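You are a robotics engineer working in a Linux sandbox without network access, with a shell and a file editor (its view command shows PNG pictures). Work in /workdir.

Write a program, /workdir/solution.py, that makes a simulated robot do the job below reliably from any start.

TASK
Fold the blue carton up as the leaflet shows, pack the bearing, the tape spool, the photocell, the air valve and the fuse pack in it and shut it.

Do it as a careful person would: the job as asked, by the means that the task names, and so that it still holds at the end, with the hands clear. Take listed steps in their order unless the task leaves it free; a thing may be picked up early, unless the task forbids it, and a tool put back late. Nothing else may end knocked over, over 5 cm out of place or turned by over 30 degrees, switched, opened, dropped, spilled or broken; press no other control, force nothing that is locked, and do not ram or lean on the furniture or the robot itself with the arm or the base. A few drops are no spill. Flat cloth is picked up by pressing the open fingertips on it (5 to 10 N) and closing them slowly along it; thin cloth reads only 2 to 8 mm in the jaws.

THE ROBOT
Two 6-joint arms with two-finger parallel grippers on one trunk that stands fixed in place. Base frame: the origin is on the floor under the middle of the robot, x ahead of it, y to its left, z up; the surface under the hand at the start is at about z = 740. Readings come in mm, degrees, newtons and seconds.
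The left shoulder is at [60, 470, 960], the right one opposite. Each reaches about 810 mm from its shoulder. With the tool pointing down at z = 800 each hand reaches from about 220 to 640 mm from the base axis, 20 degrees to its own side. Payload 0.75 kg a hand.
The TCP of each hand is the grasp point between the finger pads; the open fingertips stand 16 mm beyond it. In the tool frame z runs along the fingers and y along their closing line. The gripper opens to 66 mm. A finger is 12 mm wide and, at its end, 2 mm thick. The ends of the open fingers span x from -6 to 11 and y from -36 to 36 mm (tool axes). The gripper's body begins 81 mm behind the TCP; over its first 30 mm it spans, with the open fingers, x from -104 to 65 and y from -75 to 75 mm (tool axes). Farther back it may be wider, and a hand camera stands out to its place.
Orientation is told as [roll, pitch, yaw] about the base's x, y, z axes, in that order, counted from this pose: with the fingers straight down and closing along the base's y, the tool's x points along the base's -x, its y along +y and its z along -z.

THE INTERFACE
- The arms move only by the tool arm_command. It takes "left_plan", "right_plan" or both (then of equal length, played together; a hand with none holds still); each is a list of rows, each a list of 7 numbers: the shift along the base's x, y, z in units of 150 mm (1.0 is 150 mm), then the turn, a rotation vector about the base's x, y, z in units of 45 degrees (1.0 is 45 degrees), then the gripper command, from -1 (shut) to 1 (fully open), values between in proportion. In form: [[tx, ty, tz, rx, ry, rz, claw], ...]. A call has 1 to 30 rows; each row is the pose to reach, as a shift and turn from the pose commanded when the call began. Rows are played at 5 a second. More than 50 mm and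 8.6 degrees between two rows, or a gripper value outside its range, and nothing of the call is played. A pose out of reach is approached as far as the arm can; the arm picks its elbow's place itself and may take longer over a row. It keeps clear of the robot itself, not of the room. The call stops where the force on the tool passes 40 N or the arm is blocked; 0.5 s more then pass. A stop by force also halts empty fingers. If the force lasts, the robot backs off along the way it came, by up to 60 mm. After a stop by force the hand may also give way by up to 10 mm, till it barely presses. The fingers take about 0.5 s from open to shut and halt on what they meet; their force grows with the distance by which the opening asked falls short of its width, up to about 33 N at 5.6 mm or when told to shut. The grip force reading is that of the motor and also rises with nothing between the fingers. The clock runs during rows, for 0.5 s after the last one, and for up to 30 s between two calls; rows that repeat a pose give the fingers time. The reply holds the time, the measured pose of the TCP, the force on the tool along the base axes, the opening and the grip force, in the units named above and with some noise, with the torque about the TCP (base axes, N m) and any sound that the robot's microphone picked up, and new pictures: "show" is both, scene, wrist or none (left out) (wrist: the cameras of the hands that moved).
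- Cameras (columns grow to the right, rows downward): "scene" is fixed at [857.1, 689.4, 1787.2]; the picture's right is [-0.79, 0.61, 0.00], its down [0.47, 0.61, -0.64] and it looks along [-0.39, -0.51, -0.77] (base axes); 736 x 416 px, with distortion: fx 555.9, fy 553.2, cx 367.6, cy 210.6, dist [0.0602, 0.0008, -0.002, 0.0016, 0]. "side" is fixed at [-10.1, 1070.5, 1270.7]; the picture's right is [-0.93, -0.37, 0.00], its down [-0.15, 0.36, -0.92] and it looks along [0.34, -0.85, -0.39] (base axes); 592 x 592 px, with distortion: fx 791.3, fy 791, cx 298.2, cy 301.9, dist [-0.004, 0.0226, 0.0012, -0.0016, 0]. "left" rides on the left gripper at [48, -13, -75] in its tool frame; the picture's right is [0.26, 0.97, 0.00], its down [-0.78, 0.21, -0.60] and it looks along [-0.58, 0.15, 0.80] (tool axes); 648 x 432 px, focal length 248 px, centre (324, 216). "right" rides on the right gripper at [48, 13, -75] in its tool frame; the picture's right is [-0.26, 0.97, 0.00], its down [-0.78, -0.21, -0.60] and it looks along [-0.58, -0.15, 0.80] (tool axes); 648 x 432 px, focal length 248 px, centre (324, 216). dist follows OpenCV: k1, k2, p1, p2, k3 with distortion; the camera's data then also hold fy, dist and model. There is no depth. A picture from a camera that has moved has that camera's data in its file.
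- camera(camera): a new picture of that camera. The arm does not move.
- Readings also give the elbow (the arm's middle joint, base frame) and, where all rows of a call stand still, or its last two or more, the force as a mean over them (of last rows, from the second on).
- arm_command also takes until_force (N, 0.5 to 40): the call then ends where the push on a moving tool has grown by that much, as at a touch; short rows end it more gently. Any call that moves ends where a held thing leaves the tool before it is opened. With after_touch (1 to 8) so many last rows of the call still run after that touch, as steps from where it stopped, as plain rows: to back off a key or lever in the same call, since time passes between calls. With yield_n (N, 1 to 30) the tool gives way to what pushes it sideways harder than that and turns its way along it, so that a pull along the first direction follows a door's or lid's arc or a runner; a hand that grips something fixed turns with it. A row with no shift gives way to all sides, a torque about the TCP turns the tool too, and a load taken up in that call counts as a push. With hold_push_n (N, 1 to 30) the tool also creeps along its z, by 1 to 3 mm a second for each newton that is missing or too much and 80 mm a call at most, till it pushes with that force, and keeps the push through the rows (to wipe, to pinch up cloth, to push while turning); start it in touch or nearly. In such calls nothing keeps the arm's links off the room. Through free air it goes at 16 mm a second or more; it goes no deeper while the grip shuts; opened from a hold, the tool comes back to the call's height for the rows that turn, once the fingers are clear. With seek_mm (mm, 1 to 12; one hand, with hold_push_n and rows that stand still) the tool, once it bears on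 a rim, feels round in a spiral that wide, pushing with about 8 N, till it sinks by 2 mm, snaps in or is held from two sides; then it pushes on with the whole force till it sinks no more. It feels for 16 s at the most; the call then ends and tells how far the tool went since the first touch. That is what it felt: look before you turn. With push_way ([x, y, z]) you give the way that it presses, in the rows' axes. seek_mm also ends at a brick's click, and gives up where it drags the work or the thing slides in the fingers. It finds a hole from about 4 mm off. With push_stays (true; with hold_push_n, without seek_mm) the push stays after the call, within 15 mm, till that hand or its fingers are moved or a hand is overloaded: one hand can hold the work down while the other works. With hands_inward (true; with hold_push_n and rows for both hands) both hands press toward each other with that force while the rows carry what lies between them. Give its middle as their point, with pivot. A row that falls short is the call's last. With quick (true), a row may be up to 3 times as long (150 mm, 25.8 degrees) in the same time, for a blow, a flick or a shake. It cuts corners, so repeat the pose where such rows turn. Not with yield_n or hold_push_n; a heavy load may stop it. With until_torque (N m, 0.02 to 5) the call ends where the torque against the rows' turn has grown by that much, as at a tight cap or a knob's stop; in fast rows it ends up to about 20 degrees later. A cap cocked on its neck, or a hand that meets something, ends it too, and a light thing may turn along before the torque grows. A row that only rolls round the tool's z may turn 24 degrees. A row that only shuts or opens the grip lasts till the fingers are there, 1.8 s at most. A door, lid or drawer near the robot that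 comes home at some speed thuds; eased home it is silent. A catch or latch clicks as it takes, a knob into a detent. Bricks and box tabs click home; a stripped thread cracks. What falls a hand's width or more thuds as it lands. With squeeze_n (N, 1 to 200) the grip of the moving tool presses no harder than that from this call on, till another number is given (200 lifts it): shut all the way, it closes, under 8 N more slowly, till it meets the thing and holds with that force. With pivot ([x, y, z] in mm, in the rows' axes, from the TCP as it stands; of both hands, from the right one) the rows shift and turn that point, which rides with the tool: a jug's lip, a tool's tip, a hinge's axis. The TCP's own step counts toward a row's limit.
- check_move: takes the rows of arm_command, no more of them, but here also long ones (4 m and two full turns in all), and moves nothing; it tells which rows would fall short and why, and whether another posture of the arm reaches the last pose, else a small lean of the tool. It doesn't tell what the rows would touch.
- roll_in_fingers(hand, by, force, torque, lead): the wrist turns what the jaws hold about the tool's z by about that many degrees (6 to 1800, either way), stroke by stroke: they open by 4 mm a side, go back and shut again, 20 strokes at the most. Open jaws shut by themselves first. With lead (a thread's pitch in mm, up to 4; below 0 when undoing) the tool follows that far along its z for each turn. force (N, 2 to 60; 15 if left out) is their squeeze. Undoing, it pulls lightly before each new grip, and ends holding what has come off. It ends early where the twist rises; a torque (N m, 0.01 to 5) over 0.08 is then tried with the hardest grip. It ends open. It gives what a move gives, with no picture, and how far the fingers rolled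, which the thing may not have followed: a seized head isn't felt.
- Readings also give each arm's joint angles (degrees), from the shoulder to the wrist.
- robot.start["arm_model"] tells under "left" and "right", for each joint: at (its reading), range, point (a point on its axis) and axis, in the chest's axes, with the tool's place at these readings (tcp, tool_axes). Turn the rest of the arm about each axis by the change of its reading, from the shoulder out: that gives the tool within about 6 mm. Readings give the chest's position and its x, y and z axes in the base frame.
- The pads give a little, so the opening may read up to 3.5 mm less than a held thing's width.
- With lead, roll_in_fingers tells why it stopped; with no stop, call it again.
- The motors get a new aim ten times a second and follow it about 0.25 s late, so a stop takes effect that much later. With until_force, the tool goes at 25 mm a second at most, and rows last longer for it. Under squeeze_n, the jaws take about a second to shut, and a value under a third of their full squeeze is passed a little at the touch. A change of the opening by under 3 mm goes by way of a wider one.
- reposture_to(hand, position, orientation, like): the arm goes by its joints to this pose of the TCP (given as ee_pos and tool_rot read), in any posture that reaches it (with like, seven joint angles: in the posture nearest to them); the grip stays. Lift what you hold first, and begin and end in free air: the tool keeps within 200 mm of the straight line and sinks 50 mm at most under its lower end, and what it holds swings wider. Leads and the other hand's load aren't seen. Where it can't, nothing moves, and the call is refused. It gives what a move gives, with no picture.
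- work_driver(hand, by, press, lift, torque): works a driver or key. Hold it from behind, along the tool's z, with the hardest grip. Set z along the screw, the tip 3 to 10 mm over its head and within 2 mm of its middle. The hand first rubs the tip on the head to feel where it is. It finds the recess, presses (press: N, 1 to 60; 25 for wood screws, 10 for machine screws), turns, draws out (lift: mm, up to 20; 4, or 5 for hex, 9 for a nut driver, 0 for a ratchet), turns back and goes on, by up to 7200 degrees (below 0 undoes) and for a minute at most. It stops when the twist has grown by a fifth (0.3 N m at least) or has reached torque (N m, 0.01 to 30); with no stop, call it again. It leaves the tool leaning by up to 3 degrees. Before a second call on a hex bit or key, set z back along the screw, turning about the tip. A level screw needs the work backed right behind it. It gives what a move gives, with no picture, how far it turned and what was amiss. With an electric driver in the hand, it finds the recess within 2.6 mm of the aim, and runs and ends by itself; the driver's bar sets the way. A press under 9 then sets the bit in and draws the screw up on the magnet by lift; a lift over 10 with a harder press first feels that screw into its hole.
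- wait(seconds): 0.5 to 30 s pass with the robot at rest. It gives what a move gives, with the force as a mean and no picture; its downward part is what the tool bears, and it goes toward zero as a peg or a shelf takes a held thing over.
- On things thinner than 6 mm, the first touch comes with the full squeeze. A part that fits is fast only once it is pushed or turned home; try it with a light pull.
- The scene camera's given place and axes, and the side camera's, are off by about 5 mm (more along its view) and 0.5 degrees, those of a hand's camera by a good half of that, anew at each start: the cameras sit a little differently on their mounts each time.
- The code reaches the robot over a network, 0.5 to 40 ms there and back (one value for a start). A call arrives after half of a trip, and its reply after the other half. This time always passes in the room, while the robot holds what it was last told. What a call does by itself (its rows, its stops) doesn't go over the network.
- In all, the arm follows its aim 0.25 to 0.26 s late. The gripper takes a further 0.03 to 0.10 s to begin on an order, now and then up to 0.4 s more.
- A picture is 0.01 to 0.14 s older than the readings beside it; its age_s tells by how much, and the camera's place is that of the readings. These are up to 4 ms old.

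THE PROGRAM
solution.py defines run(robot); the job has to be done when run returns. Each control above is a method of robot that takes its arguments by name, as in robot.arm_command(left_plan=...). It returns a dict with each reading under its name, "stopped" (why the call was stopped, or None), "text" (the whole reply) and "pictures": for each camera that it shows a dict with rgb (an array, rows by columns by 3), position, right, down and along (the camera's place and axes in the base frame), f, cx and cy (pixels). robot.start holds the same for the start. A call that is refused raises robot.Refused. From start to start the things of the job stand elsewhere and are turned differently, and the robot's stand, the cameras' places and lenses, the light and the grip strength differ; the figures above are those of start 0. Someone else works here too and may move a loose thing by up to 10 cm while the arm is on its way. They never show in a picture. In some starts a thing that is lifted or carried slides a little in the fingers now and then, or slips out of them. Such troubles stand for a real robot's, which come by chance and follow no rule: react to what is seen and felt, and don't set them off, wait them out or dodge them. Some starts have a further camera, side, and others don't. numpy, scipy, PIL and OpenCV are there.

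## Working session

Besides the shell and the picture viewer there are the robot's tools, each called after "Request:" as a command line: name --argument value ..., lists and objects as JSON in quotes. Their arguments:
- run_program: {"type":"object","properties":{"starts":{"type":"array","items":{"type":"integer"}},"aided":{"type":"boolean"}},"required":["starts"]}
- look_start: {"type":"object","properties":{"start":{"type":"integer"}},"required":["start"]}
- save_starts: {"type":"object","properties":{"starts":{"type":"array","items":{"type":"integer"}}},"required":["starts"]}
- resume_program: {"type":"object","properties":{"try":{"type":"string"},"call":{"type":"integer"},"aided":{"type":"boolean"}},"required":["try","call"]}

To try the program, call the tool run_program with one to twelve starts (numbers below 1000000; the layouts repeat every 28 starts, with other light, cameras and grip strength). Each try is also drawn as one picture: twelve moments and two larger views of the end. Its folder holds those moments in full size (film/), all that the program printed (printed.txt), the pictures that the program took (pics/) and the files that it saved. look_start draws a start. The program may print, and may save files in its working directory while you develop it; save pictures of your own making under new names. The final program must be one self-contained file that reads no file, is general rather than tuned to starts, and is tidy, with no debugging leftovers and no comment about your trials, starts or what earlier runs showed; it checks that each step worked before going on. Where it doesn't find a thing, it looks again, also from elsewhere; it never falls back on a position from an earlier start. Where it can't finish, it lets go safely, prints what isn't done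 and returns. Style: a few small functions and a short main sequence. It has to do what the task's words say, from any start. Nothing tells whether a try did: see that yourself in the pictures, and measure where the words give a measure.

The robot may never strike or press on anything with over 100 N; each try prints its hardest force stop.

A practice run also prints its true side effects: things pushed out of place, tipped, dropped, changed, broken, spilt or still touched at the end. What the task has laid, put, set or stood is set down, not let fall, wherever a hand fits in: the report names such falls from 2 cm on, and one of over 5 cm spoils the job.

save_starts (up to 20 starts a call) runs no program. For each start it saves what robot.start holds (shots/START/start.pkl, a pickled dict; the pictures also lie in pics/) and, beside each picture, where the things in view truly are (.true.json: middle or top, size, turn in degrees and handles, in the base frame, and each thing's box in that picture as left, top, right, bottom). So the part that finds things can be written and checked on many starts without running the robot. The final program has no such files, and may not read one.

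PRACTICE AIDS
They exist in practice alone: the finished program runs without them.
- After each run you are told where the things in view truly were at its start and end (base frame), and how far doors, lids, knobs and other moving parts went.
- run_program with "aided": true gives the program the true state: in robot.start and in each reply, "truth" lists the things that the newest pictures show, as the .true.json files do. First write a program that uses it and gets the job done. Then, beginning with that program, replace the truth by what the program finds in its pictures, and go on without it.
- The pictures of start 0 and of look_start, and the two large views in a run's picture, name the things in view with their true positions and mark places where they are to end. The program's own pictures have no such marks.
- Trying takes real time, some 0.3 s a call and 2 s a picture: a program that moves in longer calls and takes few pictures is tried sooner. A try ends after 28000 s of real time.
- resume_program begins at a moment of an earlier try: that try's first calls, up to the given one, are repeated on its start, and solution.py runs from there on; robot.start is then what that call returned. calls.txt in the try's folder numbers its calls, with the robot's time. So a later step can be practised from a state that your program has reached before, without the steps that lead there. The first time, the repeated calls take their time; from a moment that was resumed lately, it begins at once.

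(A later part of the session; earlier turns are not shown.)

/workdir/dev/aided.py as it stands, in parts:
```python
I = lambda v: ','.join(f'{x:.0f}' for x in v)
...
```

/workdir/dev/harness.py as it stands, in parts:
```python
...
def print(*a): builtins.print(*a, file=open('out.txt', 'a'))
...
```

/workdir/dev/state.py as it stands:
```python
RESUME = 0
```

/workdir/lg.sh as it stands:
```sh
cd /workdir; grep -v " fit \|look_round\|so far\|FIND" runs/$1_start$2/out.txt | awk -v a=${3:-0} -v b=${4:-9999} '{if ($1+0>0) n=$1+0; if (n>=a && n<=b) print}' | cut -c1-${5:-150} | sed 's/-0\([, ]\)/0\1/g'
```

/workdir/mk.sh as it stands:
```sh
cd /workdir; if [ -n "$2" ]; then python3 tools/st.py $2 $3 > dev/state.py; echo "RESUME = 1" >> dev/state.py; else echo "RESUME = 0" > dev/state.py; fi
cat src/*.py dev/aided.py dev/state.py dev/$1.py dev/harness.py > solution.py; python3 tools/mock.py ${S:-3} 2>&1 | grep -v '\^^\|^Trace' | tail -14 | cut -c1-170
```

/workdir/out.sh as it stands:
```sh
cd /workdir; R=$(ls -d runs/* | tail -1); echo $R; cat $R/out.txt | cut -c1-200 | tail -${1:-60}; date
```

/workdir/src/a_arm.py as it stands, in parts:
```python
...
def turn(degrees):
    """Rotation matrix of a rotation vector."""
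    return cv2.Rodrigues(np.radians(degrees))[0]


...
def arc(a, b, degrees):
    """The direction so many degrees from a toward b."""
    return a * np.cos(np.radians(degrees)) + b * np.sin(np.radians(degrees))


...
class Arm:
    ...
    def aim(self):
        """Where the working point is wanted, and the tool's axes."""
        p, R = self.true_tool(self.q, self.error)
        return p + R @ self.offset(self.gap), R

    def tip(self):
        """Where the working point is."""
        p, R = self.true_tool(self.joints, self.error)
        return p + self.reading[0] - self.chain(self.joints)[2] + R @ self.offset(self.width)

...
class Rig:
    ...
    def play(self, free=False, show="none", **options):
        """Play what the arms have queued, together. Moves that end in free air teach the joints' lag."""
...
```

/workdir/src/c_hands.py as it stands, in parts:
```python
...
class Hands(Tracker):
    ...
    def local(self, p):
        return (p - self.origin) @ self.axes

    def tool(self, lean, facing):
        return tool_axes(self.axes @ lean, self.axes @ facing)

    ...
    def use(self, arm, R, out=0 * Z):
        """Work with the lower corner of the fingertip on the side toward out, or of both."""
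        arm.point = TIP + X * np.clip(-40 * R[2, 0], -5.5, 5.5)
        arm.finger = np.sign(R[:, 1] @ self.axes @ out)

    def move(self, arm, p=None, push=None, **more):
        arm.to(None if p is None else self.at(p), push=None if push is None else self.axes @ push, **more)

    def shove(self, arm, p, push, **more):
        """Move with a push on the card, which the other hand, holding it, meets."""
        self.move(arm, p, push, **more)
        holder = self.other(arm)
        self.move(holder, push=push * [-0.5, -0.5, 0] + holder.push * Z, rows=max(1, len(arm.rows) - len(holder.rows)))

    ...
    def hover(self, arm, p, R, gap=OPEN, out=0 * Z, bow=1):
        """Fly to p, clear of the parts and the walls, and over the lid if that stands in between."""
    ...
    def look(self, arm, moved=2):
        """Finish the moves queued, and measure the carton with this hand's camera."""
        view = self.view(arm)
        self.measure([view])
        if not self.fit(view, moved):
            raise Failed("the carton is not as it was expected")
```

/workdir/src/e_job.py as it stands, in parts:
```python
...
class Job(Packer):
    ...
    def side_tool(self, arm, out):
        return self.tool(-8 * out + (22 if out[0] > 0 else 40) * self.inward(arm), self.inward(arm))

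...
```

Request:
run_program --starts '[3,0,20,8]' --aided true

```text
start 3: the program ran to its end; ended at 269 s after 116 calls; force stops 1, the hardest at 40 N; side effects: none; picture: runs/050_start3/film.png
truly, at the start (base frame, mm): blue carton middle [396.0, 20.0, 741.0], turned 173.0 degrees; bearing middle [374.0, 360.0, 749.0], turned -137.0 degrees; blue carton inside top [396.0, 19.0, 743.0], turned 173.0 degrees; tape spool middle [529.0, 282.0, 749.0], turned 66.0 degrees; photocell middle [266.0, 235.0, 749.0], turned -103.0 degrees; air valve middle [468.0, -368.0, 750.0], turned -5.0 degrees; fuse pack middle [299.0, -407.0, 749.0], turned -82.0 degrees; blue carton right front ear middle [291.0, 142.0, 741.0], turned to -0.0 degrees (shut 90.0, open 0.0); blue carton front wall middle [410.0, 125.0, 741.0], turned to -0.0 degrees (shut 90.0, open 0.0); blue carton wall top middle [414.0, 152.0, 741.0], turned to -0.0 degrees (shut 90.0, open 0.0); blue carton inner wall middle [417.0, 179.0, 741.0], turned to 0.0 degrees (shut 90.0, open 0.0); blue carton right side middle [277.0, 36.0, 741.0], turned to 0.0 degrees (shut 90.0, open 0.0); blue carton right lid wing middle [260.0, -173.0, 741.0], turned to 0.0 degrees (shut 90.0, open 0.0); blue carton lid middle [370.0, -184.0, 741.0], turned to 0.0 degrees (shut 90.0, open 0.0); blue carton back wall middle [383.0, -85.0, 741.0], turned to -0.0 degrees (shut 90.0, open 0.0); blue carton right back ear middle [263.0, -68.0, 741.0], turned to 0.0 degrees (shut 90.0, open 0.0)
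truly, at the end (base frame, mm): blue carton middle [405.0, 2.0, 741.0], turned -176.0 degrees; bearing middle [374.0, 360.0, 749.0], turned -137.0 degrees; blue carton inside top [405.0, 1.0, 743.0], turned -176.0 degrees; tape spool middle [529.0, 282.0, 749.0], turned 66.0 degrees; photocell middle [266.0, 235.0, 749.0], turned -103.0 degrees; air valve middle [472.0, -403.0, 750.0], turned -3.0 degrees; fuse pack middle [299.0, -407.0, 749.0], turned -82.0 degrees; blue carton left side middle [526.0, 11.0, 742.0], turned to 0.4 degrees (shut 90.0, open 0.0); blue carton right side middle [307.0, -4.0, 766.0], turned to 85.7 degrees (shut 90.0, open 0.0); blue carton left back ear middle [533.0, -94.0, 742.0], turned to 0.7 degrees (shut 90.0, open 0.0); blue carton front wall middle [398.0, 108.0, 742.0], turned to 0.1 degrees (shut 90.0, open 0.0); blue carton wall top middle [396.0, 135.0, 742.0], turned to -0.0 degrees (shut 90.0, open 0.0); blue carton back wall middle [413.0, -103.0, 741.0], turned to -0.0 degrees (shut 90.0, open 0.0); leaflet middle [709.0, -43.0, 873.0], turned -94.0 degrees; blue carton right front ear middle [283.0, 96.0, 764.0], turned to -35.2 degrees (shut 90.0, open 0.0); blue carton left front ear middle [518.0, 118.0, 742.0], turned to 0.2 degrees (shut 90.0, open 0.0)
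truly, parts that move: blue carton right front ear turns from 90 (shut) to 0 (open) degrees: -0 at the start, -75.2 to -0 on the way, -35.2 at the end; blue carton front wall turns from 90 (shut) to 0 (open) degrees: -0 at the start, -0 to 0.3 on the way, 0.1 at the end; blue carton wall top turns from 90 (shut) to 0 (open) degrees: -0 at the start, -0 to -0 on the way, -0 at the end; blue carton inner wall turns from 90 (shut) to 0 (open) degrees: 0 at the start, 0 to 0 on the way, -0 at the end; blue carton right side turns from 90 (shut) to 0 (open) degrees: 0 at the start, 0 to 160.3 on the way, 85.7 at the end; blue carton right lid wing turns from 90 (shut) to 0 (open) degrees: 0 at the start, 0 to 0.2 on the way, 0.2 at the end; blue carton lid turns from 90 (shut) to 0 (open) degrees: 0 at the start, -0.1 to 0 on the way, -0 at the end; blue carton back wall turns from 90 (shut) to 0 (open) degrees: -0 at the start, -0 to 0.1 on the way, -0 at the end

start 0: the program ran to its end; ended at 215 s after 95 calls; force stops 0; side effects: none; picture: runs/050_start0/film.png
truly, at the start (base frame, mm): blue carton middle [452.0, 33.0, 741.0], turned 154.0 degrees; bearing middle [345.0, 330.0, 749.0], turned 102.0 degrees; blue carton inside top [451.0, 32.0, 743.0], turned 154.0 degrees; tape spool middle [496.0, 269.0, 749.0], turned -50.0 degrees; photocell middle [323.0, 240.0, 749.0], turned 54.0 degrees; air valve middle [385.0, -416.0, 750.0], turned -107.0 degrees; fuse pack middle [590.0, -228.0, 749.0], turned 32.0 degrees; blue carton right front ear middle [392.0, 183.0, 741.0], turned to -0.0 degrees (shut 90.0, open 0.0); blue carton right side middle [344.0, 87.0, 741.0], turned to 0.0 degrees (shut 90.0, open 0.0); blue carton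 front wall middle [499.0, 128.0, 741.0], turned to -0.0 degrees (shut 90.0, open 0.0); blue carton wall top middle [511.0, 153.0, 741.0], turned to -0.0 degrees (shut 90.0, open 0.0); blue carton inner wall middle [523.0, 177.0, 741.0], turned to 0.0 degrees (shut 90.0, open 0.0); blue carton lid middle [360.0, -151.0, 741.0], turned to 0.0 degrees (shut 90.0, open 0.0); blue carton right lid wing middle [259.0, -105.0, 741.0], turned to 0.0 degrees (shut 90.0, open 0.0); blue carton lid flap middle [317.0, -237.0, 741.0], turned to 0.0 degrees (shut 90.0, open 0.0); blue carton back wall middle [405.0, -61.0, 741.0], turned to -0.0 degrees (shut 90.0, open 0.0)
truly, at the end (base frame, mm): blue carton middle [404.0, 9.0, 742.0], turned 178.0 degrees; bearing middle [345.0, 330.0, 749.0], turned 102.0 degrees; blue carton inside top [404.0, 7.0, 743.0], turned 178.0 degrees; tape spool middle [496.0, 269.0, 749.0], turned -50.0 degrees; photocell middle [450.0, 375.0, 749.0], turned 54.0 degrees; air valve middle [385.0, -416.0, 750.0], turned -107.0 degrees; fuse pack middle [590.0, -228.0, 749.0], turned 32.0 degrees; blue carton lid middle [396.0, -197.0, 741.0], turned to 0.0 degrees (shut 90.0, open 0.0); blue carton front wall middle [408.0, 115.0, 742.0], turned to 0.0 degrees (shut 90.0, open 0.0); blue carton back wall middle [400.0, -97.0, 742.0], turned to -0.0 degrees (shut 90.0, open 0.0); blue carton wall top middle [409.0, 142.0, 742.0], turned to -0.0 degrees (shut 90.0, open 0.0); blue carton right lid wing middle [285.0, -196.0, 742.0], turned to 0.2 degrees (shut 90.0, open 0.0); blue carton lid flap middle [392.0, -293.0, 742.0], turned to 0.3 degrees (shut 90.0, open 0.0); blue carton right side middle [283.0, 14.0, 742.0], turned to 0.1 degrees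 (shut 90.0, open 0.0); blue carton left lid wing middle [506.0, -205.0, 742.0], turned to 0.2 degrees (shut 90.0, open 0.0); blue carton inner wall middle [410.0, 169.0, 742.0], turned to -0.0 degrees (shut 90.0, open 0.0)
truly, parts that move: blue carton right front ear turns from 90 (shut) to 0 (open) degrees: -0 at the start, -0 to 0.1 on the way, 0.1 at the end; blue carton right side turns from 90 (shut) to 0 (open) degrees: 0 at the start, 0 to 0.1 on the way, 0.1 at the end; blue carton front wall turns from 90 (shut) to 0 (open) degrees: -0 at the start, -0 to 0.2 on the way, 0 at the end; blue carton wall top turns from 90 (shut) to 0 (open) degrees: -0 at the start, -0 to -0 on the way, -0 at the end; blue carton inner wall turns from 90 (shut) to 0 (open) degrees: 0 at the start, 0 to 0 on the way, -0 at the end; blue carton lid turns from 90 (shut) to 0 (open) degrees: 0 at the start, 0 to 0 on the way, 0 at the end; blue carton right lid wing turns from 90 (shut) to 0 (open) degrees: 0 at the start, 0 to 0.2 on the way, 0.2 at the end; blue carton lid flap turns from 90 (shut) to 0 (open) degrees: 0 at the start, 0 to 0.3 on the way, 0.3 at the end

start 20: the program ran to its end; ended at 651 s after 262 calls; force stops 3, the hardest at 40 N; side effects: none; picture: runs/050_start20/film.png
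truly, at the start (base frame, mm): blue carton middle [381.0, -75.0, 741.0], turned 8.0 degrees; bearing middle [306.0, 414.0, 749.0], turned -148.0 degrees; blue carton inside top [381.0, -74.0, 743.0], turned 8.0 degrees; tape spool middle [399.0, 374.0, 749.0], turned -29.0 degrees; photocell middle [542.0, 328.0, 749.0], turned -20.0 degrees; air valve middle [288.0, -320.0, 750.0], turned 106.0 degrees; fuse pack middle [400.0, -410.0, 749.0], turned -151.0 degrees; blue carton left side middle [262.0, -92.0, 741.0], turned to 0.0 degrees (shut 90.0, open 0.0); blue carton front wall middle [396.0, -180.0, 741.0], turned to -0.0 degrees (shut 90.0, open 0.0); blue carton left front ear middle [277.0, -199.0, 741.0], turned to -0.0 degrees (shut 90.0, open 0.0); blue carton wall top middle [400.0, -207.0, 741.0], turned to -0.0 degrees (shut 90.0, open 0.0); blue carton lid middle [352.0, 129.0, 741.0], turned to 0.0 degrees (shut 90.0, open 0.0); blue carton inner wall middle [404.0, -234.0, 741.0], turned to 0.0 degrees (shut 90.0, open 0.0); blue carton lid flap middle [338.0, 224.0, 741.0], turned to 0.0 degrees (shut 90.0, open 0.0); blue carton left lid wing middle [242.0, 116.0, 741.0], turned to 0.0 degrees (shut 90.0, open 0.0); blue carton back wall middle [366.0, 29.0, 741.0], turned to -0.0 degrees (shut 90.0, open 0.0)
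truly, at the end (base frame, mm): blue carton middle [398.0, -8.0, 742.0], turned -1.0 degrees; bearing middle [306.0, 414.0, 749.0], turned -148.0 degrees; blue carton inside top [398.0, -6.0, 743.0], turned -1.0 degrees; tape spool middle [399.0, 374.0, 749.0], turned -29.0 degrees; photocell middle [542.0, 328.0, 749.0], turned -20.0 degrees; air valve middle [288.0, -320.0, 750.0], turned 106.0 degrees; fuse pack middle [400.0, -410.0, 749.0], turned -151.0 degrees; blue carton wall top middle [395.0, -127.0, 775.0], turned to 48.3 degrees (shut 90.0, open 0.0); blue carton inner wall middle [395.0, -106.0, 767.0], turned to 122.8 degrees (shut 90.0, open 0.0); blue carton front wall middle [395.0, -108.0, 757.0], turned to 39.1 degrees (shut 90.0, open 0.0); blue carton right front ear middle [468.0, -84.0, 770.0], turned to 97.0 degrees (shut 90.0, open 0.0); blue carton left front ear middle [326.0, -80.0, 768.0], turned to 98.1 degrees (shut 90.0, open 0.0); blue carton left back ear middle [328.0, 73.0, 768.0], turned to 89.1 degrees (shut 90.0, open 0.0); blue carton right back ear middle [474.0, 71.0, 770.0], turned to 84.7 degrees (shut 90.0, open 0.0); blue carton back wall middle [401.0, 98.0, 742.0], turned to -0.0 degrees (shut 90.0, open 0.0); blue carton left side middle [299.0, -5.0, 766.0], turned to 83.8 degrees (shut 90.0, open 0.0)
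truly, parts that move: blue carton left side turns from 90 (shut) to 0 (open) degrees: 0 at the start, 0 to 158 on the way, 83.8 at the end; blue carton front wall turns from 90 (shut) to 0 (open) degrees: -0 at the start, -0.1 to 90.6 on the way, 39.1 at the end; blue carton left front ear turns from 90 (shut) to 0 (open) degrees: -0 at the start, -68.5 to 169.9 on the way, 98.1 at the end; blue carton wall top turns from 90 (shut) to 0 (open) degrees: -0 at the start, -0.1 to 60.4 on the way, 48.3 at the end; blue carton lid turns from 90 (shut) to 0 (open) degrees: 0 at the start, -0.2 to 0 on the way, 0 at the end; blue carton inner wall turns from 90 (shut) to 0 (open) degrees: 0 at the start, -0.1 to 126.3 on the way, 122.8 at the end; blue carton lid flap turns from 90 (shut) to 0 (open) degrees: 0 at the start, 0 to 0.4 on the way, 0.3 at the end; blue carton left lid wing turns from 90 (shut) to 0 (open) degrees: 0 at the start, 0 to 0.4 on the way, 0.4 at the end

start 8: the program ran to its end; ended at 196 s after 90 calls; force stops 0; side effects: none; picture: runs/050_start8/film.png
truly, at the start (base frame, mm): blue carton middle [462.0, 4.0, 741.0], turned 167.0 degrees; bearing middle [310.0, 318.0, 749.0], turned -162.0 degrees; blue carton inside top [462.0, 3.0, 743.0], turned 167.0 degrees; tape spool middle [392.0, 268.0, 749.0], turned 166.0 degrees; photocell middle [677.0, 280.0, 749.0], turned 93.0 degrees; air valve middle [406.0, -379.0, 750.0], turned 75.0 degrees; fuse pack middle [498.0, -388.0, 749.0], turned -138.0 degrees; blue carton right front ear middle [370.0, 137.0, 741.0], turned to -0.0 degrees (shut 90.0, open 0.0); blue carton right side middle [345.0, 32.0, 741.0], turned to 0.0 degrees (shut 90.0, open 0.0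); blue carton front wall middle [487.0, 107.0, 741.0], turned to -0.0 degrees (shut 90.0, open 0.0); blue carton wall top middle [493.0, 134.0, 741.0], turned to -0.0 degrees (shut 90.0, open 0.0); blue carton inner wall middle [499.0, 160.0, 741.0], turned to 0.0 degrees (shut 90.0, open 0.0); blue carton right back ear middle [321.0, -70.0, 741.0], turned to 0.0 degrees (shut 90.0, open 0.0); blue carton right lid wing middle [306.0, -174.0, 741.0], turned to 0.0 degrees (shut 90.0, open 0.0); blue carton back wall middle [438.0, -99.0, 741.0], turned to -0.0 degrees (shut 90.0, open 0.0); blue carton lid middle [414.0, -196.0, 741.0], turned to 0.0 degrees (shut 90.0, open 0.0)
truly, at the end (base frame, mm): blue carton middle [401.0, 13.0, 742.0], turned 178.0 degrees; bearing middle [310.0, 318.0, 749.0], turned -162.0 degrees; blue carton inside top [401.0, 11.0, 743.0], turned 178.0 degrees; tape spool middle [392.0, 268.0, 749.0], turned 166.0 degrees; photocell middle [677.0, 280.0, 749.0], turned 93.0 degrees; air valve middle [406.0, -379.0, 750.0], turned 75.0 degrees; fuse pack middle [498.0, -388.0, 749.0], turned -138.0 degrees; blue carton lid middle [395.0, -193.0, 741.0], turned to 0.0 degrees (shut 90.0, open 0.0); blue carton front wall middle [404.0, 118.0, 742.0], turned to 0.0 degrees (shut 90.0, open 0.0); blue carton back wall middle [398.0, -93.0, 742.0], turned to -0.0 degrees (shut 90.0, open 0.0); blue carton lid flap middle [392.0, -289.0, 742.0], turned to 0.2 degrees (shut 90.0, open 0.0); blue carton right lid wing middle [284.0, -193.0, 742.0], turned to 0.2 degrees (shut 90.0, open 0.0); blue carton wall top middle [405.0, 146.0, 742.0], turned to -0.0 degrees (shut 90.0, open 0.0); blue carton left lid wing middle [505.0, -200.0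, 742.0], turned to 0.1 degrees (shut 90.0, open 0.0); blue carton right side middle [280.0, 16.0, 742.0], turned to 0.1 degrees (shut 90.0, open 0.0); blue carton left side middle [522.0, 9.0, 742.0], turned to 0.1 degrees (shut 90.0, open 0.0)
truly, parts that move: blue carton right front ear turns from 90 (shut) to 0 (open) degrees: -0 at the start, -0 to -0 on the way, 0 at the end; blue carton right side turns from 90 (shut) to 0 (open) degrees: 0 at the start, 0 to 0.1 on the way, 0.1 at the end; blue carton front wall turns from 90 (shut) to 0 (open) degrees: -0 at the start, -0 to -0 on the way, 0 at the end; blue carton wall top turns from 90 (shut) to 0 (open) degrees: -0 at the start, -0 to -0 on the way, -0 at the end; blue carton inner wall turns from 90 (shut) to 0 (open) degrees: 0 at the start, 0 to 0 on the way, -0 at the end; blue carton right back ear turns from 90 (shut) to 0 (open) degrees: 0 at the start, 0 to 0 on the way, 0 at the end; blue carton right lid wing turns from 90 (shut) to 0 (open) degrees: 0 at the start, 0 to 0.2 on the way, 0.2 at the end; blue carton back wall turns from 90 (shut) to 0 (open) degrees: -0 at the start, -0.1 to -0 on the way, -0 at the end
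```

```bash
cd /workdir && cat > sm.sh <<'E'
cd /workdir; for d in runs/$1_*; do echo "== $d"; grep "STEP\|^Could\|GAVE\|DONE\|Error\|^clock" $d/out.txt | awk '/STEP/{printf "%s@%s ",$3,$1;next}{print substr($0,1,130)}'; done; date
E
sh sm.sh 050
```

```text
== runs/050_start0
0@0 1@13 Could not bring the blank within reach: the blank does not slide
Could not bring the blank within reach: the blank does not slide
Could not bring the blank within reach: the blank does not slide
GAVE UP
clock 215.3
== runs/050_start20
0@0 1@8 2@19 Could not fold the sides up: stopped in row 7 (right hand): the force on the tool passed its limit at 40 N (the readings are from 
Could not fold the sides up: the near side does not stay up
3@193 4@199 5@212 Could not fold and latch the front wall: the front wall has not latched
Could not fold and latch the front wall: stopped in row 11 (right hand): the force on the tool passed its limit at 40 N (the readi
Could not fold and latch the front wall: stopped in row 12 (right hand): the force on the tool passed its limit at 40 N (the readi
GAVE UP
clock 651.1
== runs/050_start3
0@0 1@13 2@19 Could not fold the sides up: stopped in row 6 (right hand): the force on the tool passed its limit at 40 N (the readings are from 
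Could not fold the sides up: beyond a joint's range
Could not fold the sides up: beyond a joint's range
GAVE UP
clock 268.5
== runs/050_start8
0@0 1@8 Could not bring the blank within reach: the blank does not slide
Could not bring the blank within reach: the blank does not slide
Could not bring the blank within reach: the blank does not slide
GAVE UP
clock 196.2
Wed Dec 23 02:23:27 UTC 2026
```

```bash
cd /workdir && sh lg.sh 050 8 9 24 135 | grep -v "FIT l"; echo; sh lg.sh 050 3 27 70 135 | grep -v "^.. hold" | head -40; grep FIT runs/050_start20/out.txt | awk '{print $1,$10,$13,$14,$15,$16,$17,$18}' | tr '\n' ';' | cut -c1-1800
```

```text
9 centre_blank r 29,198,90 e 2,-2,0 F -4,-6,-2 w20/0 l 59,-30,89 e -1,0,-1 F 7,-4,1 w20/0
9 FIT r ok (191, 187) pose 465,2,166 err 3,-2,-1 wob 0,0,0
10 drag r 26,201,4 e -2,1,-1 F 2,1,16 w20/0 l 61,-31,5 e 1,-1,0 F 1,-1,20 w20/0
11 drag r 24,201,4 e -2,0,0 F -6,-3,4 w20/0 l 50,-38,5 e -10,-7,0 F -7,5,5 w20/1
12 drag r 25,203,4 e -3,2,0 F -5,-2,6 w20/0 l 55,-36,5 e -16,-12,0 F -1,-6,7 w19/0
13 drag r 25,203,3 e -3,4,0 F -2,1,5 w20/0 l 56,-35,5 e -20,-15,0 F 2,-15,19 w19/0
14 centre_blank r 9,200,88 e 1,0,-2 F 0,-2,-5 w20/0 l 10,-29,88 e 2,1,-2 F 5,-7,1 w20/0 [422, 8, 742, 173, 0]
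14 FIT r ok (192, 189) pose 425,5,173 err 3,-3,0 wob 0,0,0
15 drag r 8,200,4 e 0,0,-1 F -2,-1,12 w20/0 l 8,-29,5 e 0,1,0 F 3,-2,17 w20/0
16 drag r 8,200,3 e 0,1,0 F 4,3,13 w20/0 l -1,-35,5 e -9,-5,1 F -8,8,3 w19/0
17 drag r 8,200,3 e -1,1,0 F 4,3,16 w20/0 l 2,-35,5 e -15,-11,0 F -8,6,4 w19/0
18 drag r 8,200,3 e -1,2,0 F 2,4,16 w20/0 l 3,-35,5 e -19,-16,0 F 3,-13,16 w19/0
19 centre_blank r 8,200,88 e 0,0,-2 F -1,0,-5 w20/0 l 5,-29,90 e -3,1,0 F 0,1,-4 w20/0 [416, 10, 742, 174, 0]
19 FIT r ok (184, 182) pose 419,7,174 err 3,-3,0 wob 0,0,0
20 drag r 9,200,3 e 1,0,-1 F 2,1,18 w20/0 l 9,-31,5 e 1,-1,0 F 8,-7,18 w20/0
21 drag r 8,200,4 e -1,0,0 F 5,4,18 w20/0 l 1,-35,5 e -8,-4,1 F -9,8,2 w19/0
22 drag r 8,200,4 e -1,0,0 F 2,0,11 w20/0 l 6,-35,5 e -11,-9,0 F -8,5,2 w19/0
23 drag r 8,201,4 e -2,0,0 F -4,-1,8 w20/0 l 6,-35,5 e -14,-13,0 F 4,-14,19 w19/0
24 centre_blank r 8,203,88 e 0,3,-2 F 0,-1,-5 w20/0 l 7,-29,93 e -1,1,3 F -2,2,-4 w20/0 [413, 11, 742, 175, 0]
24 FIT r ok (175, 174) pose 416,8,175 err 3,-3,0 wob 0,0,-0

27 sweep r 119,48,32 e -11,7,-3 F -2,-4,-4 w66/0
28 sweep r 115,49,32 e -15,9,-4 F -2,-3,-2 w66/0
29 sweep r 110,52,32 e -20,12,-3 F -1,0,0 w66/0
30 sweep r 106,56,32 e -24,15,-4 F 0,-2,2 w66/0
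31 fold r 150,39,73 e -1,-1,1 F 3,4,-2 w66/0 l -12,-10,4 e -3,-1,0 F 5,-6,22 w0/26
31 FIT r ok (138, 137) pose 401,5,183 err 4,2,0 wob 0,0,0 ns 11/0 nfe -5/0 nbe 0/0
32 sweep r 151,42,1 e 0,2,0 F 2,4,15 w66/0
33 sweep r 141,42,1 e -4,2,0 F 16,6,4 w66/1 l -10,-10,4 e -4,0,0 F -8,-1,20 w0/26
34 sweep r 54,46,20 e -4,6,-3 F 4,5,3 w30/0 l -10,-11,4 e -4,-1,0 F -3,-1,20 w0/26 [400, 2, 741, -175, 0] rs=1
35 sweep r 51,49,17 e -7,9,-6 F 4,4,2 w30/0
36 sweep r 48,53,12 e -10,13,-11 F 6,7,3 w30/0
37 sweep r 43,58,10 e -15,18,-13 F 2,2,3 w30/0
38 sweep r 40,62,7 e -18,22,-16 F 2,2,2 w30/0
39 fold r 151,40,73 e 0,0,1 F 3,6,1 w66/0 l -10,-11,4 e -4,-1,0 F 2,-2,19 w0/26
39 FIT r ok (144, 143) pose 404,5,185 err 4,3,0 wob 0,0,0 ns 8/1 nfe -4/0 nbe 0/0
40 sweep r 149,40,1 e -2,0,0 F 0,2,14 w66/0
41 sweep r 141,41,2 e -4,1,0 F 15,1,3 w66/0 l -8,-11,4 e -5,-1,0 F -7,-1,19 w0/26
42 sweep r 95,61,33 e -34,20,-3 F 1,0,-5 w66/0 l -7,-11,4 e -4,-1,0 F -5,0,18 w0/26 [401, 2, 741, -174, 0] rs=3
43 sweep r 119,47,34 e -10,7,-2 F 2,1,-3 w66/0
44 sweep r 114,50,34 e -15,9,-2 F 0,0,-2 w66/0
45 sweep r 111,52,34 e -18,12,-2 F -3,-3,0 w66/0
46 sweep r 107,56,33 e -22,16,-3 F -2,-3,1 w66/0
47 fold r 150,42,71 e 0,2,-1 F 0,1,-2 w66/0 l -8,-11,4 e -4,-1,0 F 1,-1,19 w0/26
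47 FIT r ok (142, 142) pose 406,5,186 err 5,3,0 wob 0,0,0 ns 5/3 nfe -1/0 nbe 0/0
48 sweep r 151,42,1 e 0,2,0 F 2,3,14 w66/0
49 sweep r 142,42,2 e -3,2,0 F 16,2,3 w66/0 l -7,-11,4 e -5,-1,0 F -9,1,16 w0/26
50 sweep r 96,60,33 e -33,20,-2 F 0,0,-5 w66/0 l -6,-11,4 e -5,-1,0 F -4,-2,19 w0/26 [402, 3, 741, -173, 0]
51 sweep r 121,46,33 e -9,5,-2 F -1,-3,-4 w66/0
52 sweep r 116,49,34 e -13,8,-2 F -4,-5,-1 w66/0
53 sweep r 113,52,34 e -17,11,-2 F -2,-3,0 w66/0
54 sweep r 110,55,32 e -19,14,-3 F -1,-3,0 w66/0
55 fold r 151,40,71 e 0,0,-1 F -1,1,-3 w66/0 l -6,-11,4 e -5,-1,0 F -2,1,19 w0/25
55 FIT r ok (144, 144) pose 407,6,187 err 5,3,0 wob 0,0,0 ns 5/3 nfe -1/0 nbe 0/0
56 sweep r 151,42,1 e 1,2,0 F 4,7,23 w66/0
57 sweep r 144,42,1 e -1,2,0 F 1,3,2 w66/0 l -6,-11,4 e -5,-1,0 F 1,0,2 w0/26
57    !! stopped in row 6 (right hand): the force on the tool passed its limit at 40 N (the readings are from after the stop); the comm
Could not fold the sides up: stopped in row 6 (right hand): the force on the tool passed its limit at 40 N (the readings are from after
58 let_go l -3,-12,115 e 3,-1,-5 F 0,0,-4 w10/0
59 let_go r 148,41,117 e 4,-1,-3 F 1,-1,-4 w66/0
68 centre_blank r 44,200,90 e -1,0,0 F -8,-5,-3 w20/0 l 17,-30,90 e 0,0,0 F 4,-5,1 w20/0
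9 1,-0,0      ;9 0,0,0      ;14 1,0,1      ;14 1,1,1      ;19 1,1,1      ;19 1,1,1      ;23 0,0,-0 ns 3/0 nfe -2/0 nbe 0/0;31 -3,-1,2 ns 14/0 nfe -7/0 nbe 0/0;44 -1,1,1 ns 1/0 nfe -2/0 nbe 0/0;44 -0,1,1 ns -0/0 nfe 0/0 nbe -0/0;49 -1,-0,1 ns 1/0 nfe 0/0 nbe 0/0;49 -0,1,1 ns 1/0 nfe 0/0 nbe -3/0;53 -1,-0,1 ns 2/0 nfe -1/0 nbe 1/0;61 -5,0,1 ns 17/0 nfe -8/0 nbe 0/0;69 -4,1,2 ns 15/0 nfe -8/0 nbe 0/0;77 -2,0,1 ns 4/0 nfe -3/0 nbe 0/0;85 -1,0,1 ns 2/1 nfe -1/0 nbe 0/0;93 -2,-0,1 ns 3/0 nfe -2/0 nbe 0/0;101 -2,0,1 ns 3/1 nfe -2/0 nbe 0/0;109 -2,0,1 ns 2/0 nfe -2/0 nbe 0/0;127 -1,1,1 ns 1/0 nfe -1/0 nbe 0/0;127 -1,1,1 ns -1/0 nfe 3/0 nbe 0/0;132 -1,1,1 ns 1/0 nfe 3/0 nbe 0/0;132 -1,1,1 ns -1/0 nfe 1/0 nbe -4/0;137 -1,0,1 ns 1/0 nfe 1/0 nbe 0/0;137 -1,1,0 ns -1/0 nfe 1/0 nbe -3/0;141 -1,1,0 ns 0/0 nfe -0/0 nbe -0/0;149 -3,1,1 ns 12/4 nfe -4/0 nbe 0/0;157 -3,1,2 ns 86/85 nfe -32/-32 nbe 12/-32;158 -1,1,1 ns 85/85 nfe -32/-32 nbe 12/-32;158 -1,1,1 ns 85/85 nfe -32/-32 nbe 9/-32;163 -1,2,1 ns 85/85 nfe -32/-32 nbe 9/-32;163 -1,2,1 ns 85/85 nfe -32/-32 nbe 6/-32;168 -1,1,1 ns 85/85 nfe -32/-32 nbe 6/-32;168 -1,1,1 ns 86/85 nfe -32/-32 nbe 4/-32;173 -1,1,1 ns 85/85 nfe -32/-32 nbe 4/-32;173 -2,2,0 ns 86/85 nfe -32/-32 nbe 3/-32;177 -2,1,0 fs 31/0 ffe -43/0 fbe -0/0;185 2,-0,-1 fs 35/6 ffe -48/0 fbe 0/0;193 -1,0,-0 fs 81/81 ffe -12/-12 fbe -0/-12;194 -3,1,1 fs 80/81 fbe -11/-12  ;196 -2,1,-0 fs 65/66 fbe 81/86  ;197 -1,1,0 ns 85/85 nbe -31/-32  ;199 -1,2,0 ns 82/81 nbe 88/90  ;203 -1,3,1 fs 66/66 ffe -9/-10  ;205 0,3,1 fs 66/65 ffe 82/83  ;207 1,2,1 fs 83/81 ffe 85/83  ;208 -1,2,1 ns 82/81 nfe -31/-32  ;210 -3,2,1 ns 70/68 nfe 90/88  ;212 -3,2,1 ns 88/86 nfe 89/88  ;213 -2,2,1 fw -0/0 wt -2/-0 iw 0/-0;217 -1,3,1 fw -0/-0 wt -0/8 iw 22/15;226 2,10,1 fw 29/52 wt 82/29 iw 24/70;240 -5,
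```

```bash
cd /workdir && cat > dev/h2.py <<'E'
def lift(j, arm, out, width, edge, bite, angles, peeks, torque=220):
    slack = j.local(arm.tip()) - edge
    for angle in angles:
        j.shove(arm, edge + slack + width * (arc(out, Z, angle) - out), torque / width * min(1, angle / 13) * arc(Z, -out, angle) - bite * arc(out, Z, angle))
        if angle in peeks: j.play(show='wrist')
def bite_on(j, arm, out, edge, bite):
    j.shove(arm, None, 0*Z, rows=2); j.move(arm, edge + 6 * out + 20 * Z)
    j.move(arm, edge + 6 * out, step=10); j.move(arm, push=-8 * Z, rows=2); j.robot.verbose = False; j.play(); j.robot.verbose = True
    edge = edge.copy(); edge[2] = j.local(arm.tip())[2]
    j.shove(arm, edge, -3 * Z - bite * out, rows=5); j.shove(arm, edge, -1 * Z - bite * out, rows=2); j.play()
    return edge
def main(j):
    arm = j.back
    lift(j, arm, X, 48.2, np.array([144.7, 40, 1.]), 15, [0,4,8,12,16,20,24,31,38,45], [4,12,20,24,31,38,45])
    j.shove(arm, 150*X+40*Y+40*Z, 0*Z); j.watched = []
    j.hover(arm, -151*X-10*Y+72*Z, j.side_tool(arm, -X), out=-X); j.look(arm, 4)
    for bite in (4, 7, 10, 13):
        e = bite_on(j, arm, -X, np.array([-144.7, -10, 1.]), bite)
        lift(j, arm, -X, 48.2, e, bite, [0,4,8,12,16], [8,16])
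E
sh mk.sh h2 050_start3 49
```

```text
    os.makedirs(D:='/workdir/tmp/mock'+sys.argv[1],exist_ok=True);os.chdir(D);open('out.txt','w');m=Mock(int(sys.argv[1]));runpy.run_path('/workdir/solution.py')['run'](m
  File "/workdir/solution.py", line 1272, in run
    try: main(job)
  File "/workdir/solution.py", line 1222, in main
    j.hover(arm, -151*X-10*Y+72*Z, j.side_tool(arm, -X), out=-X); j.look(arm, 4)
  File "/workdir/solution.py", line 637, in hover
    arm.fly(self.at(p + Z * max(0, height - p[2])), R, gap, bow * (top[2] < 120) * (50 * arm.side * Y + 40 * Z))
  File "/workdir/solution.py", line 184, in fly
    q0, q1 = self.q, self.solve(p, R, gap)
  File "/workdir/solution.py", line 130, in solve
    both = self.inverse(p1, R1) - self.error[:6]
  File "/workdir/solution.py", line 87, in inverse
    raise Failed("out of reach")
<run_path>.Failed: out of reach
```

```bash
cd /workdir && sed -i 's/-151\*X-10\*Y/-151*X+35*Y/; s/-144.7, -10/-144.7, 35/; s/j.watched = \[\]/j.watched = []; j.park(arm); j.play(); j.hold(j.front, 35*Y, 42*Y+8*X, Y, 18)/' dev/h2.py && sh mk.sh h2 050_start3 49
```

```text
  File "/workdir/tools/mock.py", line 47, in <module>
    os.makedirs(D:='/workdir/tmp/mock'+sys.argv[1],exist_ok=True);os.chdir(D);open('out.txt','w');m=Mock(int(sys.argv[1]));runpy.run_path('/workdir/solution.py')['run'](m
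  File "/workdir/solution.py", line 1272, in run
    try: main(job)
  File "/workdir/solution.py", line 1222, in main
    j.hover(arm, -151*X+35*Y+72*Z, j.side_tool(arm, -X), out=-X); j.look(arm, 4)
  File "/workdir/solution.py", line 637, in hover
    arm.fly(self.at(p + Z * max(0, height - p[2])), R, gap, bow * (top[2] < 120) * (50 * arm.side * Y + 40 * Z))
  File "/workdir/solution.py", line 184, in fly
    q0, q1 = self.q, self.solve(p, R, gap)
  File "/workdir/solution.py", line 135, in solve
    raise Failed("beyond a joint's range")
<run_path>.Failed: beyond a joint's range
```

Request:
resume_program --try "050_start3" --call 49 --aided true

```text
start 3: the program ran to its end; ended at 122 s after 10 calls; force stops 0; side effects: kit box is still touched; picture: runs/051_start3/film.png
truly, at the start (base frame, mm): blue carton middle [396.0, 20.0, 741.0], turned 173.0 degrees; bearing middle [374.0, 360.0, 749.0], turned -137.0 degrees; blue carton inside top [396.0, 19.0, 743.0], turned 173.0 degrees; tape spool middle [529.0, 282.0, 749.0], turned 66.0 degrees; photocell middle [266.0, 235.0, 749.0], turned -103.0 degrees; air valve middle [468.0, -368.0, 750.0], turned -5.0 degrees; fuse pack middle [299.0, -407.0, 749.0], turned -82.0 degrees; blue carton right front ear middle [291.0, 142.0, 741.0], turned to -0.0 degrees (shut 90.0, open 0.0); blue carton front wall middle [410.0, 125.0, 741.0], turned to -0.0 degrees (shut 90.0, open 0.0); blue carton wall top middle [414.0, 152.0, 741.0], turned to -0.0 degrees (shut 90.0, open 0.0); blue carton inner wall middle [417.0, 179.0, 741.0], turned to 0.0 degrees (shut 90.0, open 0.0); blue carton right side middle [277.0, 36.0, 741.0], turned to 0.0 degrees (shut 90.0, open 0.0); blue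 carton right lid wing middle [260.0, -173.0, 741.0], turned to 0.0 degrees (shut 90.0, open 0.0); blue carton lid middle [370.0, -184.0, 741.0], turned to 0.0 degrees (shut 90.0, open 0.0); blue carton back wall middle [383.0, -85.0, 741.0], turned to -0.0 degrees (shut 90.0, open 0.0); blue carton right back ear middle [263.0, -68.0, 741.0], turned to 0.0 degrees (shut 90.0, open 0.0)
truly, at the end (base frame, mm): blue carton middle [402.0, 3.0, 741.0], turned -173.0 degrees; bearing middle [374.0, 360.0, 749.0], turned -137.0 degrees; blue carton inside top [402.0, 1.0, 743.0], turned -173.0 degrees; tape spool middle [529.0, 282.0, 749.0], turned 66.0 degrees; photocell middle [266.0, 235.0, 749.0], turned -103.0 degrees; air valve middle [472.0, -403.0, 750.0], turned -3.0 degrees; fuse pack middle [299.0, -407.0, 749.0], turned -82.0 degrees; blue carton back wall middle [414.0, -102.0, 741.0], turned to 0.1 degrees (shut 90.0, open 0.0); blue carton right side middle [282.0, -11.0, 743.0], turned to 3.2 degrees (shut 90.0, open 0.0); blue carton left side middle [521.0, 17.0, 742.0], turned to 0.4 degrees (shut 90.0, open 0.0); blue carton front wall middle [389.0, 108.0, 742.0], turned to 0.3 degrees (shut 90.0, open 0.0); blue carton right back ear middle [294.0, -116.0, 743.0], turned to 0.2 degrees (shut 90.0, open 0.0); blue carton left back ear middle [533.0, -88.0, 742.0], turned to 0.3 degrees (shut 90.0, open 0.0); blue carton lid flap middle [436.0, -297.0, 742.0], turned to 0.3 degrees (shut 90.0, open 0.0); blue carton wall top middle [386.0, 135.0, 742.0], turned to -0.0 degrees (shut 90.0, open 0.0); blue carton lid middle [425.0, -202.0, 741.0], turned to -0.1 degrees (shut 90.0, open 0.0)
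truly, parts that move: blue carton right front ear turns from 90 (shut) to 0 (open) degrees: -0 at the start, -0 to -0 on the way, 0 at the end; blue carton front wall turns from 90 (shut) to 0 (open) degrees: -0 at the start, -0 to 0.3 on the way, 0.3 at the end; blue carton wall top turns from 90 (shut) to 0 (open) degrees: -0 at the start, -0 to -0 on the way, -0 at the end; blue carton inner wall turns from 90 (shut) to 0 (open) degrees: 0 at the start, 0 to 0 on the way, -0 at the end; blue carton right side turns from 90 (shut) to 0 (open) degrees: 0 at the start, 0 to 3.3 on the way, 3.2 at the end; blue carton right lid wing turns from 90 (shut) to 0 (open) degrees: 0 at the start, 0 to 0.2 on the way, 0.2 at the end; blue carton lid turns from 90 (shut) to 0 (open) degrees: 0 at the start, -0.1 to 0 on the way, -0.1 at the end; blue carton back wall turns from 90 (shut) to 0 (open) degrees: -0 at the start, -0 to 0.1 on the way, 0.1 at the end
```

```bash
cd /workdir && sh out.sh 30 | cut -c1-130
```

```text
runs/051_start3
50 lift r 141,42,4 e 0,0,-1 F 14,0,-5 w66/0 l -8,-11,4 e -6,-1,-0 F -7,-2,17 w0/26 [403, 3, 741, -173, 0]
51 lift r 97,60,20 e -43,18,8 F -1,-1,-5 w66/0 l -7,-11,4 e -6,-1,0 F -5,-3,19 w0/26
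52 lift r 99,57,25 e -40,16,7 F -1,-1,-6 w66/0 l -7,-11,4 e -6,-1,0 F -8,-0,19 w0/26
53 lift r 98,60,26 e -39,18,5 F 0,0,-5 w66/0 l -7,-11,4 e -6,-1,0 F -10,0,17 w0/26
54 lift r 97,61,29 e -38,19,2 F 1,-0,-5 w66/0 l -7,-11,4 e -6,-1,0 F -6,-1,18 w0/26 [402, 3, 741, -173, 0]
55 lift r 95,62,32 e -36,20,1 F 0,-0,-6 w66/0 l -7,-11,4 e -5,-1,0 F -7,-0,18 w0/26
56 lift r 95,62,34 e -33,21,-1 F 0,-0,-5 w66/0 l -6,-11,4 e -5,-1,0 F -5,-2,17 w0/26
57 main r 0,331,130 e 0,1,0 F 8,1,-1 w66/0 l -6,-11,4 e -5,-1,0 F 3,-5,20 w0/26
58 hold l 0,34,44 e 0,-1,-1 F 5,-7,3 w0/26
59 hold l 1,36,3 e 1,1,-1 F 5,-8,23 w0/26
Traceback (most recent call last):
  File "solution.py", line 1272, in run
    try: main(job)
         ~~~~^^^^^
  File "solution.py", line 1222, in main
    j.hover(arm, -151*X+35*Y+72*Z, j.side_tool(arm, -X), out=-X); j.look(arm, 4)
    ~~~~~~~^^^^^^^^^^^^^^^^^^^^^^^^^^^^^^^^^^^^^^^^^^^^^^^^^^^^^
  File "solution.py", line 637, in hover
    arm.fly(self.at(p + Z * max(0, height - p[2])), R, gap, bow * (top[2] < 120) * (50 * arm.side * Y + 40 * Z))
    ~~~~~~~^^^^^^^^^^^^^^^^^^^^^^^^^^^^^^^^^^^^^^^^^^^^^^^^^^^^^^^^^^^^^^^^^^^^^^^^^^^^^^^^^^^^^^^^^^^^^^^^^^^^^
  File "solution.py", line 184, in fly
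    q0, q1 = self.q, self.solve(p, R, gap)
                     ~~~~~~~~~~^^^^^^^^^^^
  File "solution.py", line 135, in solve
    raise Failed("beyond a joint's range")
<run_path>.Failed: beyond a joint's range

clock 122.5
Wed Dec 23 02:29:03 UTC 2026
```

```bash
cd /workdir && cat > dev/h3.py <<'E'
def trial(j, arm, out, width, edge, R, down=3, bite=15):
    j.use(arm, R, out); j.move(arm, edge + 8 * out + 22 * Z, R=R)
    j.move(arm, edge + 8 * out, step=10); j.move(arm, push=-8 * Z, rows=2); j.play()
    edge = edge.copy(); edge[2] = j.local(arm.tip())[2]
    j.shove(arm, edge, -down * Z - bite * out, rows=5); j.shove(arm, edge, -1 * Z - bite * out, rows=2); j.play()
    slack = j.local(arm.tip()) - edge; o = [I(slack)]
    def go(angle, b): j.shove(arm, edge + slack + width * (arc(out, Z, angle) - out), 220 / width * min(1, angle / 13) * arc(Z, -out, angle) - b * arc(out, Z, angle))
    for angle in (0, 4, 8, 12): go(angle, bite)
    for b in (bite, 12, 10, 8, 6, 4):
        go(16, b); j.play(); e = (arm.tip() - arm.aim()[0]) @ j.axes
        if e @ out < -8: break
        z = e
    else: b = 0
    j.shove(arm, edge + 22 * Z, 0 * Z, rows=2)
    return 'slack', o[0], 'slip at', b, I(z) if b < bite else ''
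def main(j):
    arm = j.back; j.robot.verbose = False; j.watched = []
    j.move(j.front, push=-19 * Z); j.play()
    for along_ in (22, 0, 40):
        for lean in (8, 4, 16):
            j.hover(arm, 151*X+10*Y+72*Z, j.side_tool(arm, X), out=X); j.look(arm, 4)
            for yaw in (-10, 0, 10):
                R = turn(yaw * Z) @ j.tool(-lean * X - along_ * Y, -Y)
                print('T', along_, lean, yaw, *trial(j, arm, X, 48.2, np.array([144.7, -5, 1.]), R))
E
sh mk.sh h3 050_start3 23
```

```text
  File "/workdir/tools/mock.py", line 47, in <module>
    os.makedirs(D:='/workdir/tmp/mock'+sys.argv[1],exist_ok=True);os.chdir(D);open('out.txt','w');m=Mock(int(sys.argv[1]));runpy.run_path('/workdir/solution.py')['run'](m
  File "/workdir/solution.py", line 1277, in run
    try: main(job)
  File "/workdir/solution.py", line 1227, in main
    j.hover(arm, 151*X+10*Y+72*Z, j.side_tool(arm, X), out=X); j.look(arm, 4)
  File "/workdir/solution.py", line 658, in look
    view = self.view(arm)
  File "/workdir/solution.py", line 654, in view
    return View(self.play(free=True, show="wrist"), arm)
  File "/workdir/solution.py", line 255, in __init__
    picture = reply["pictures"][arm.name if arm else "scene"]
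KeyError: 'right'
```

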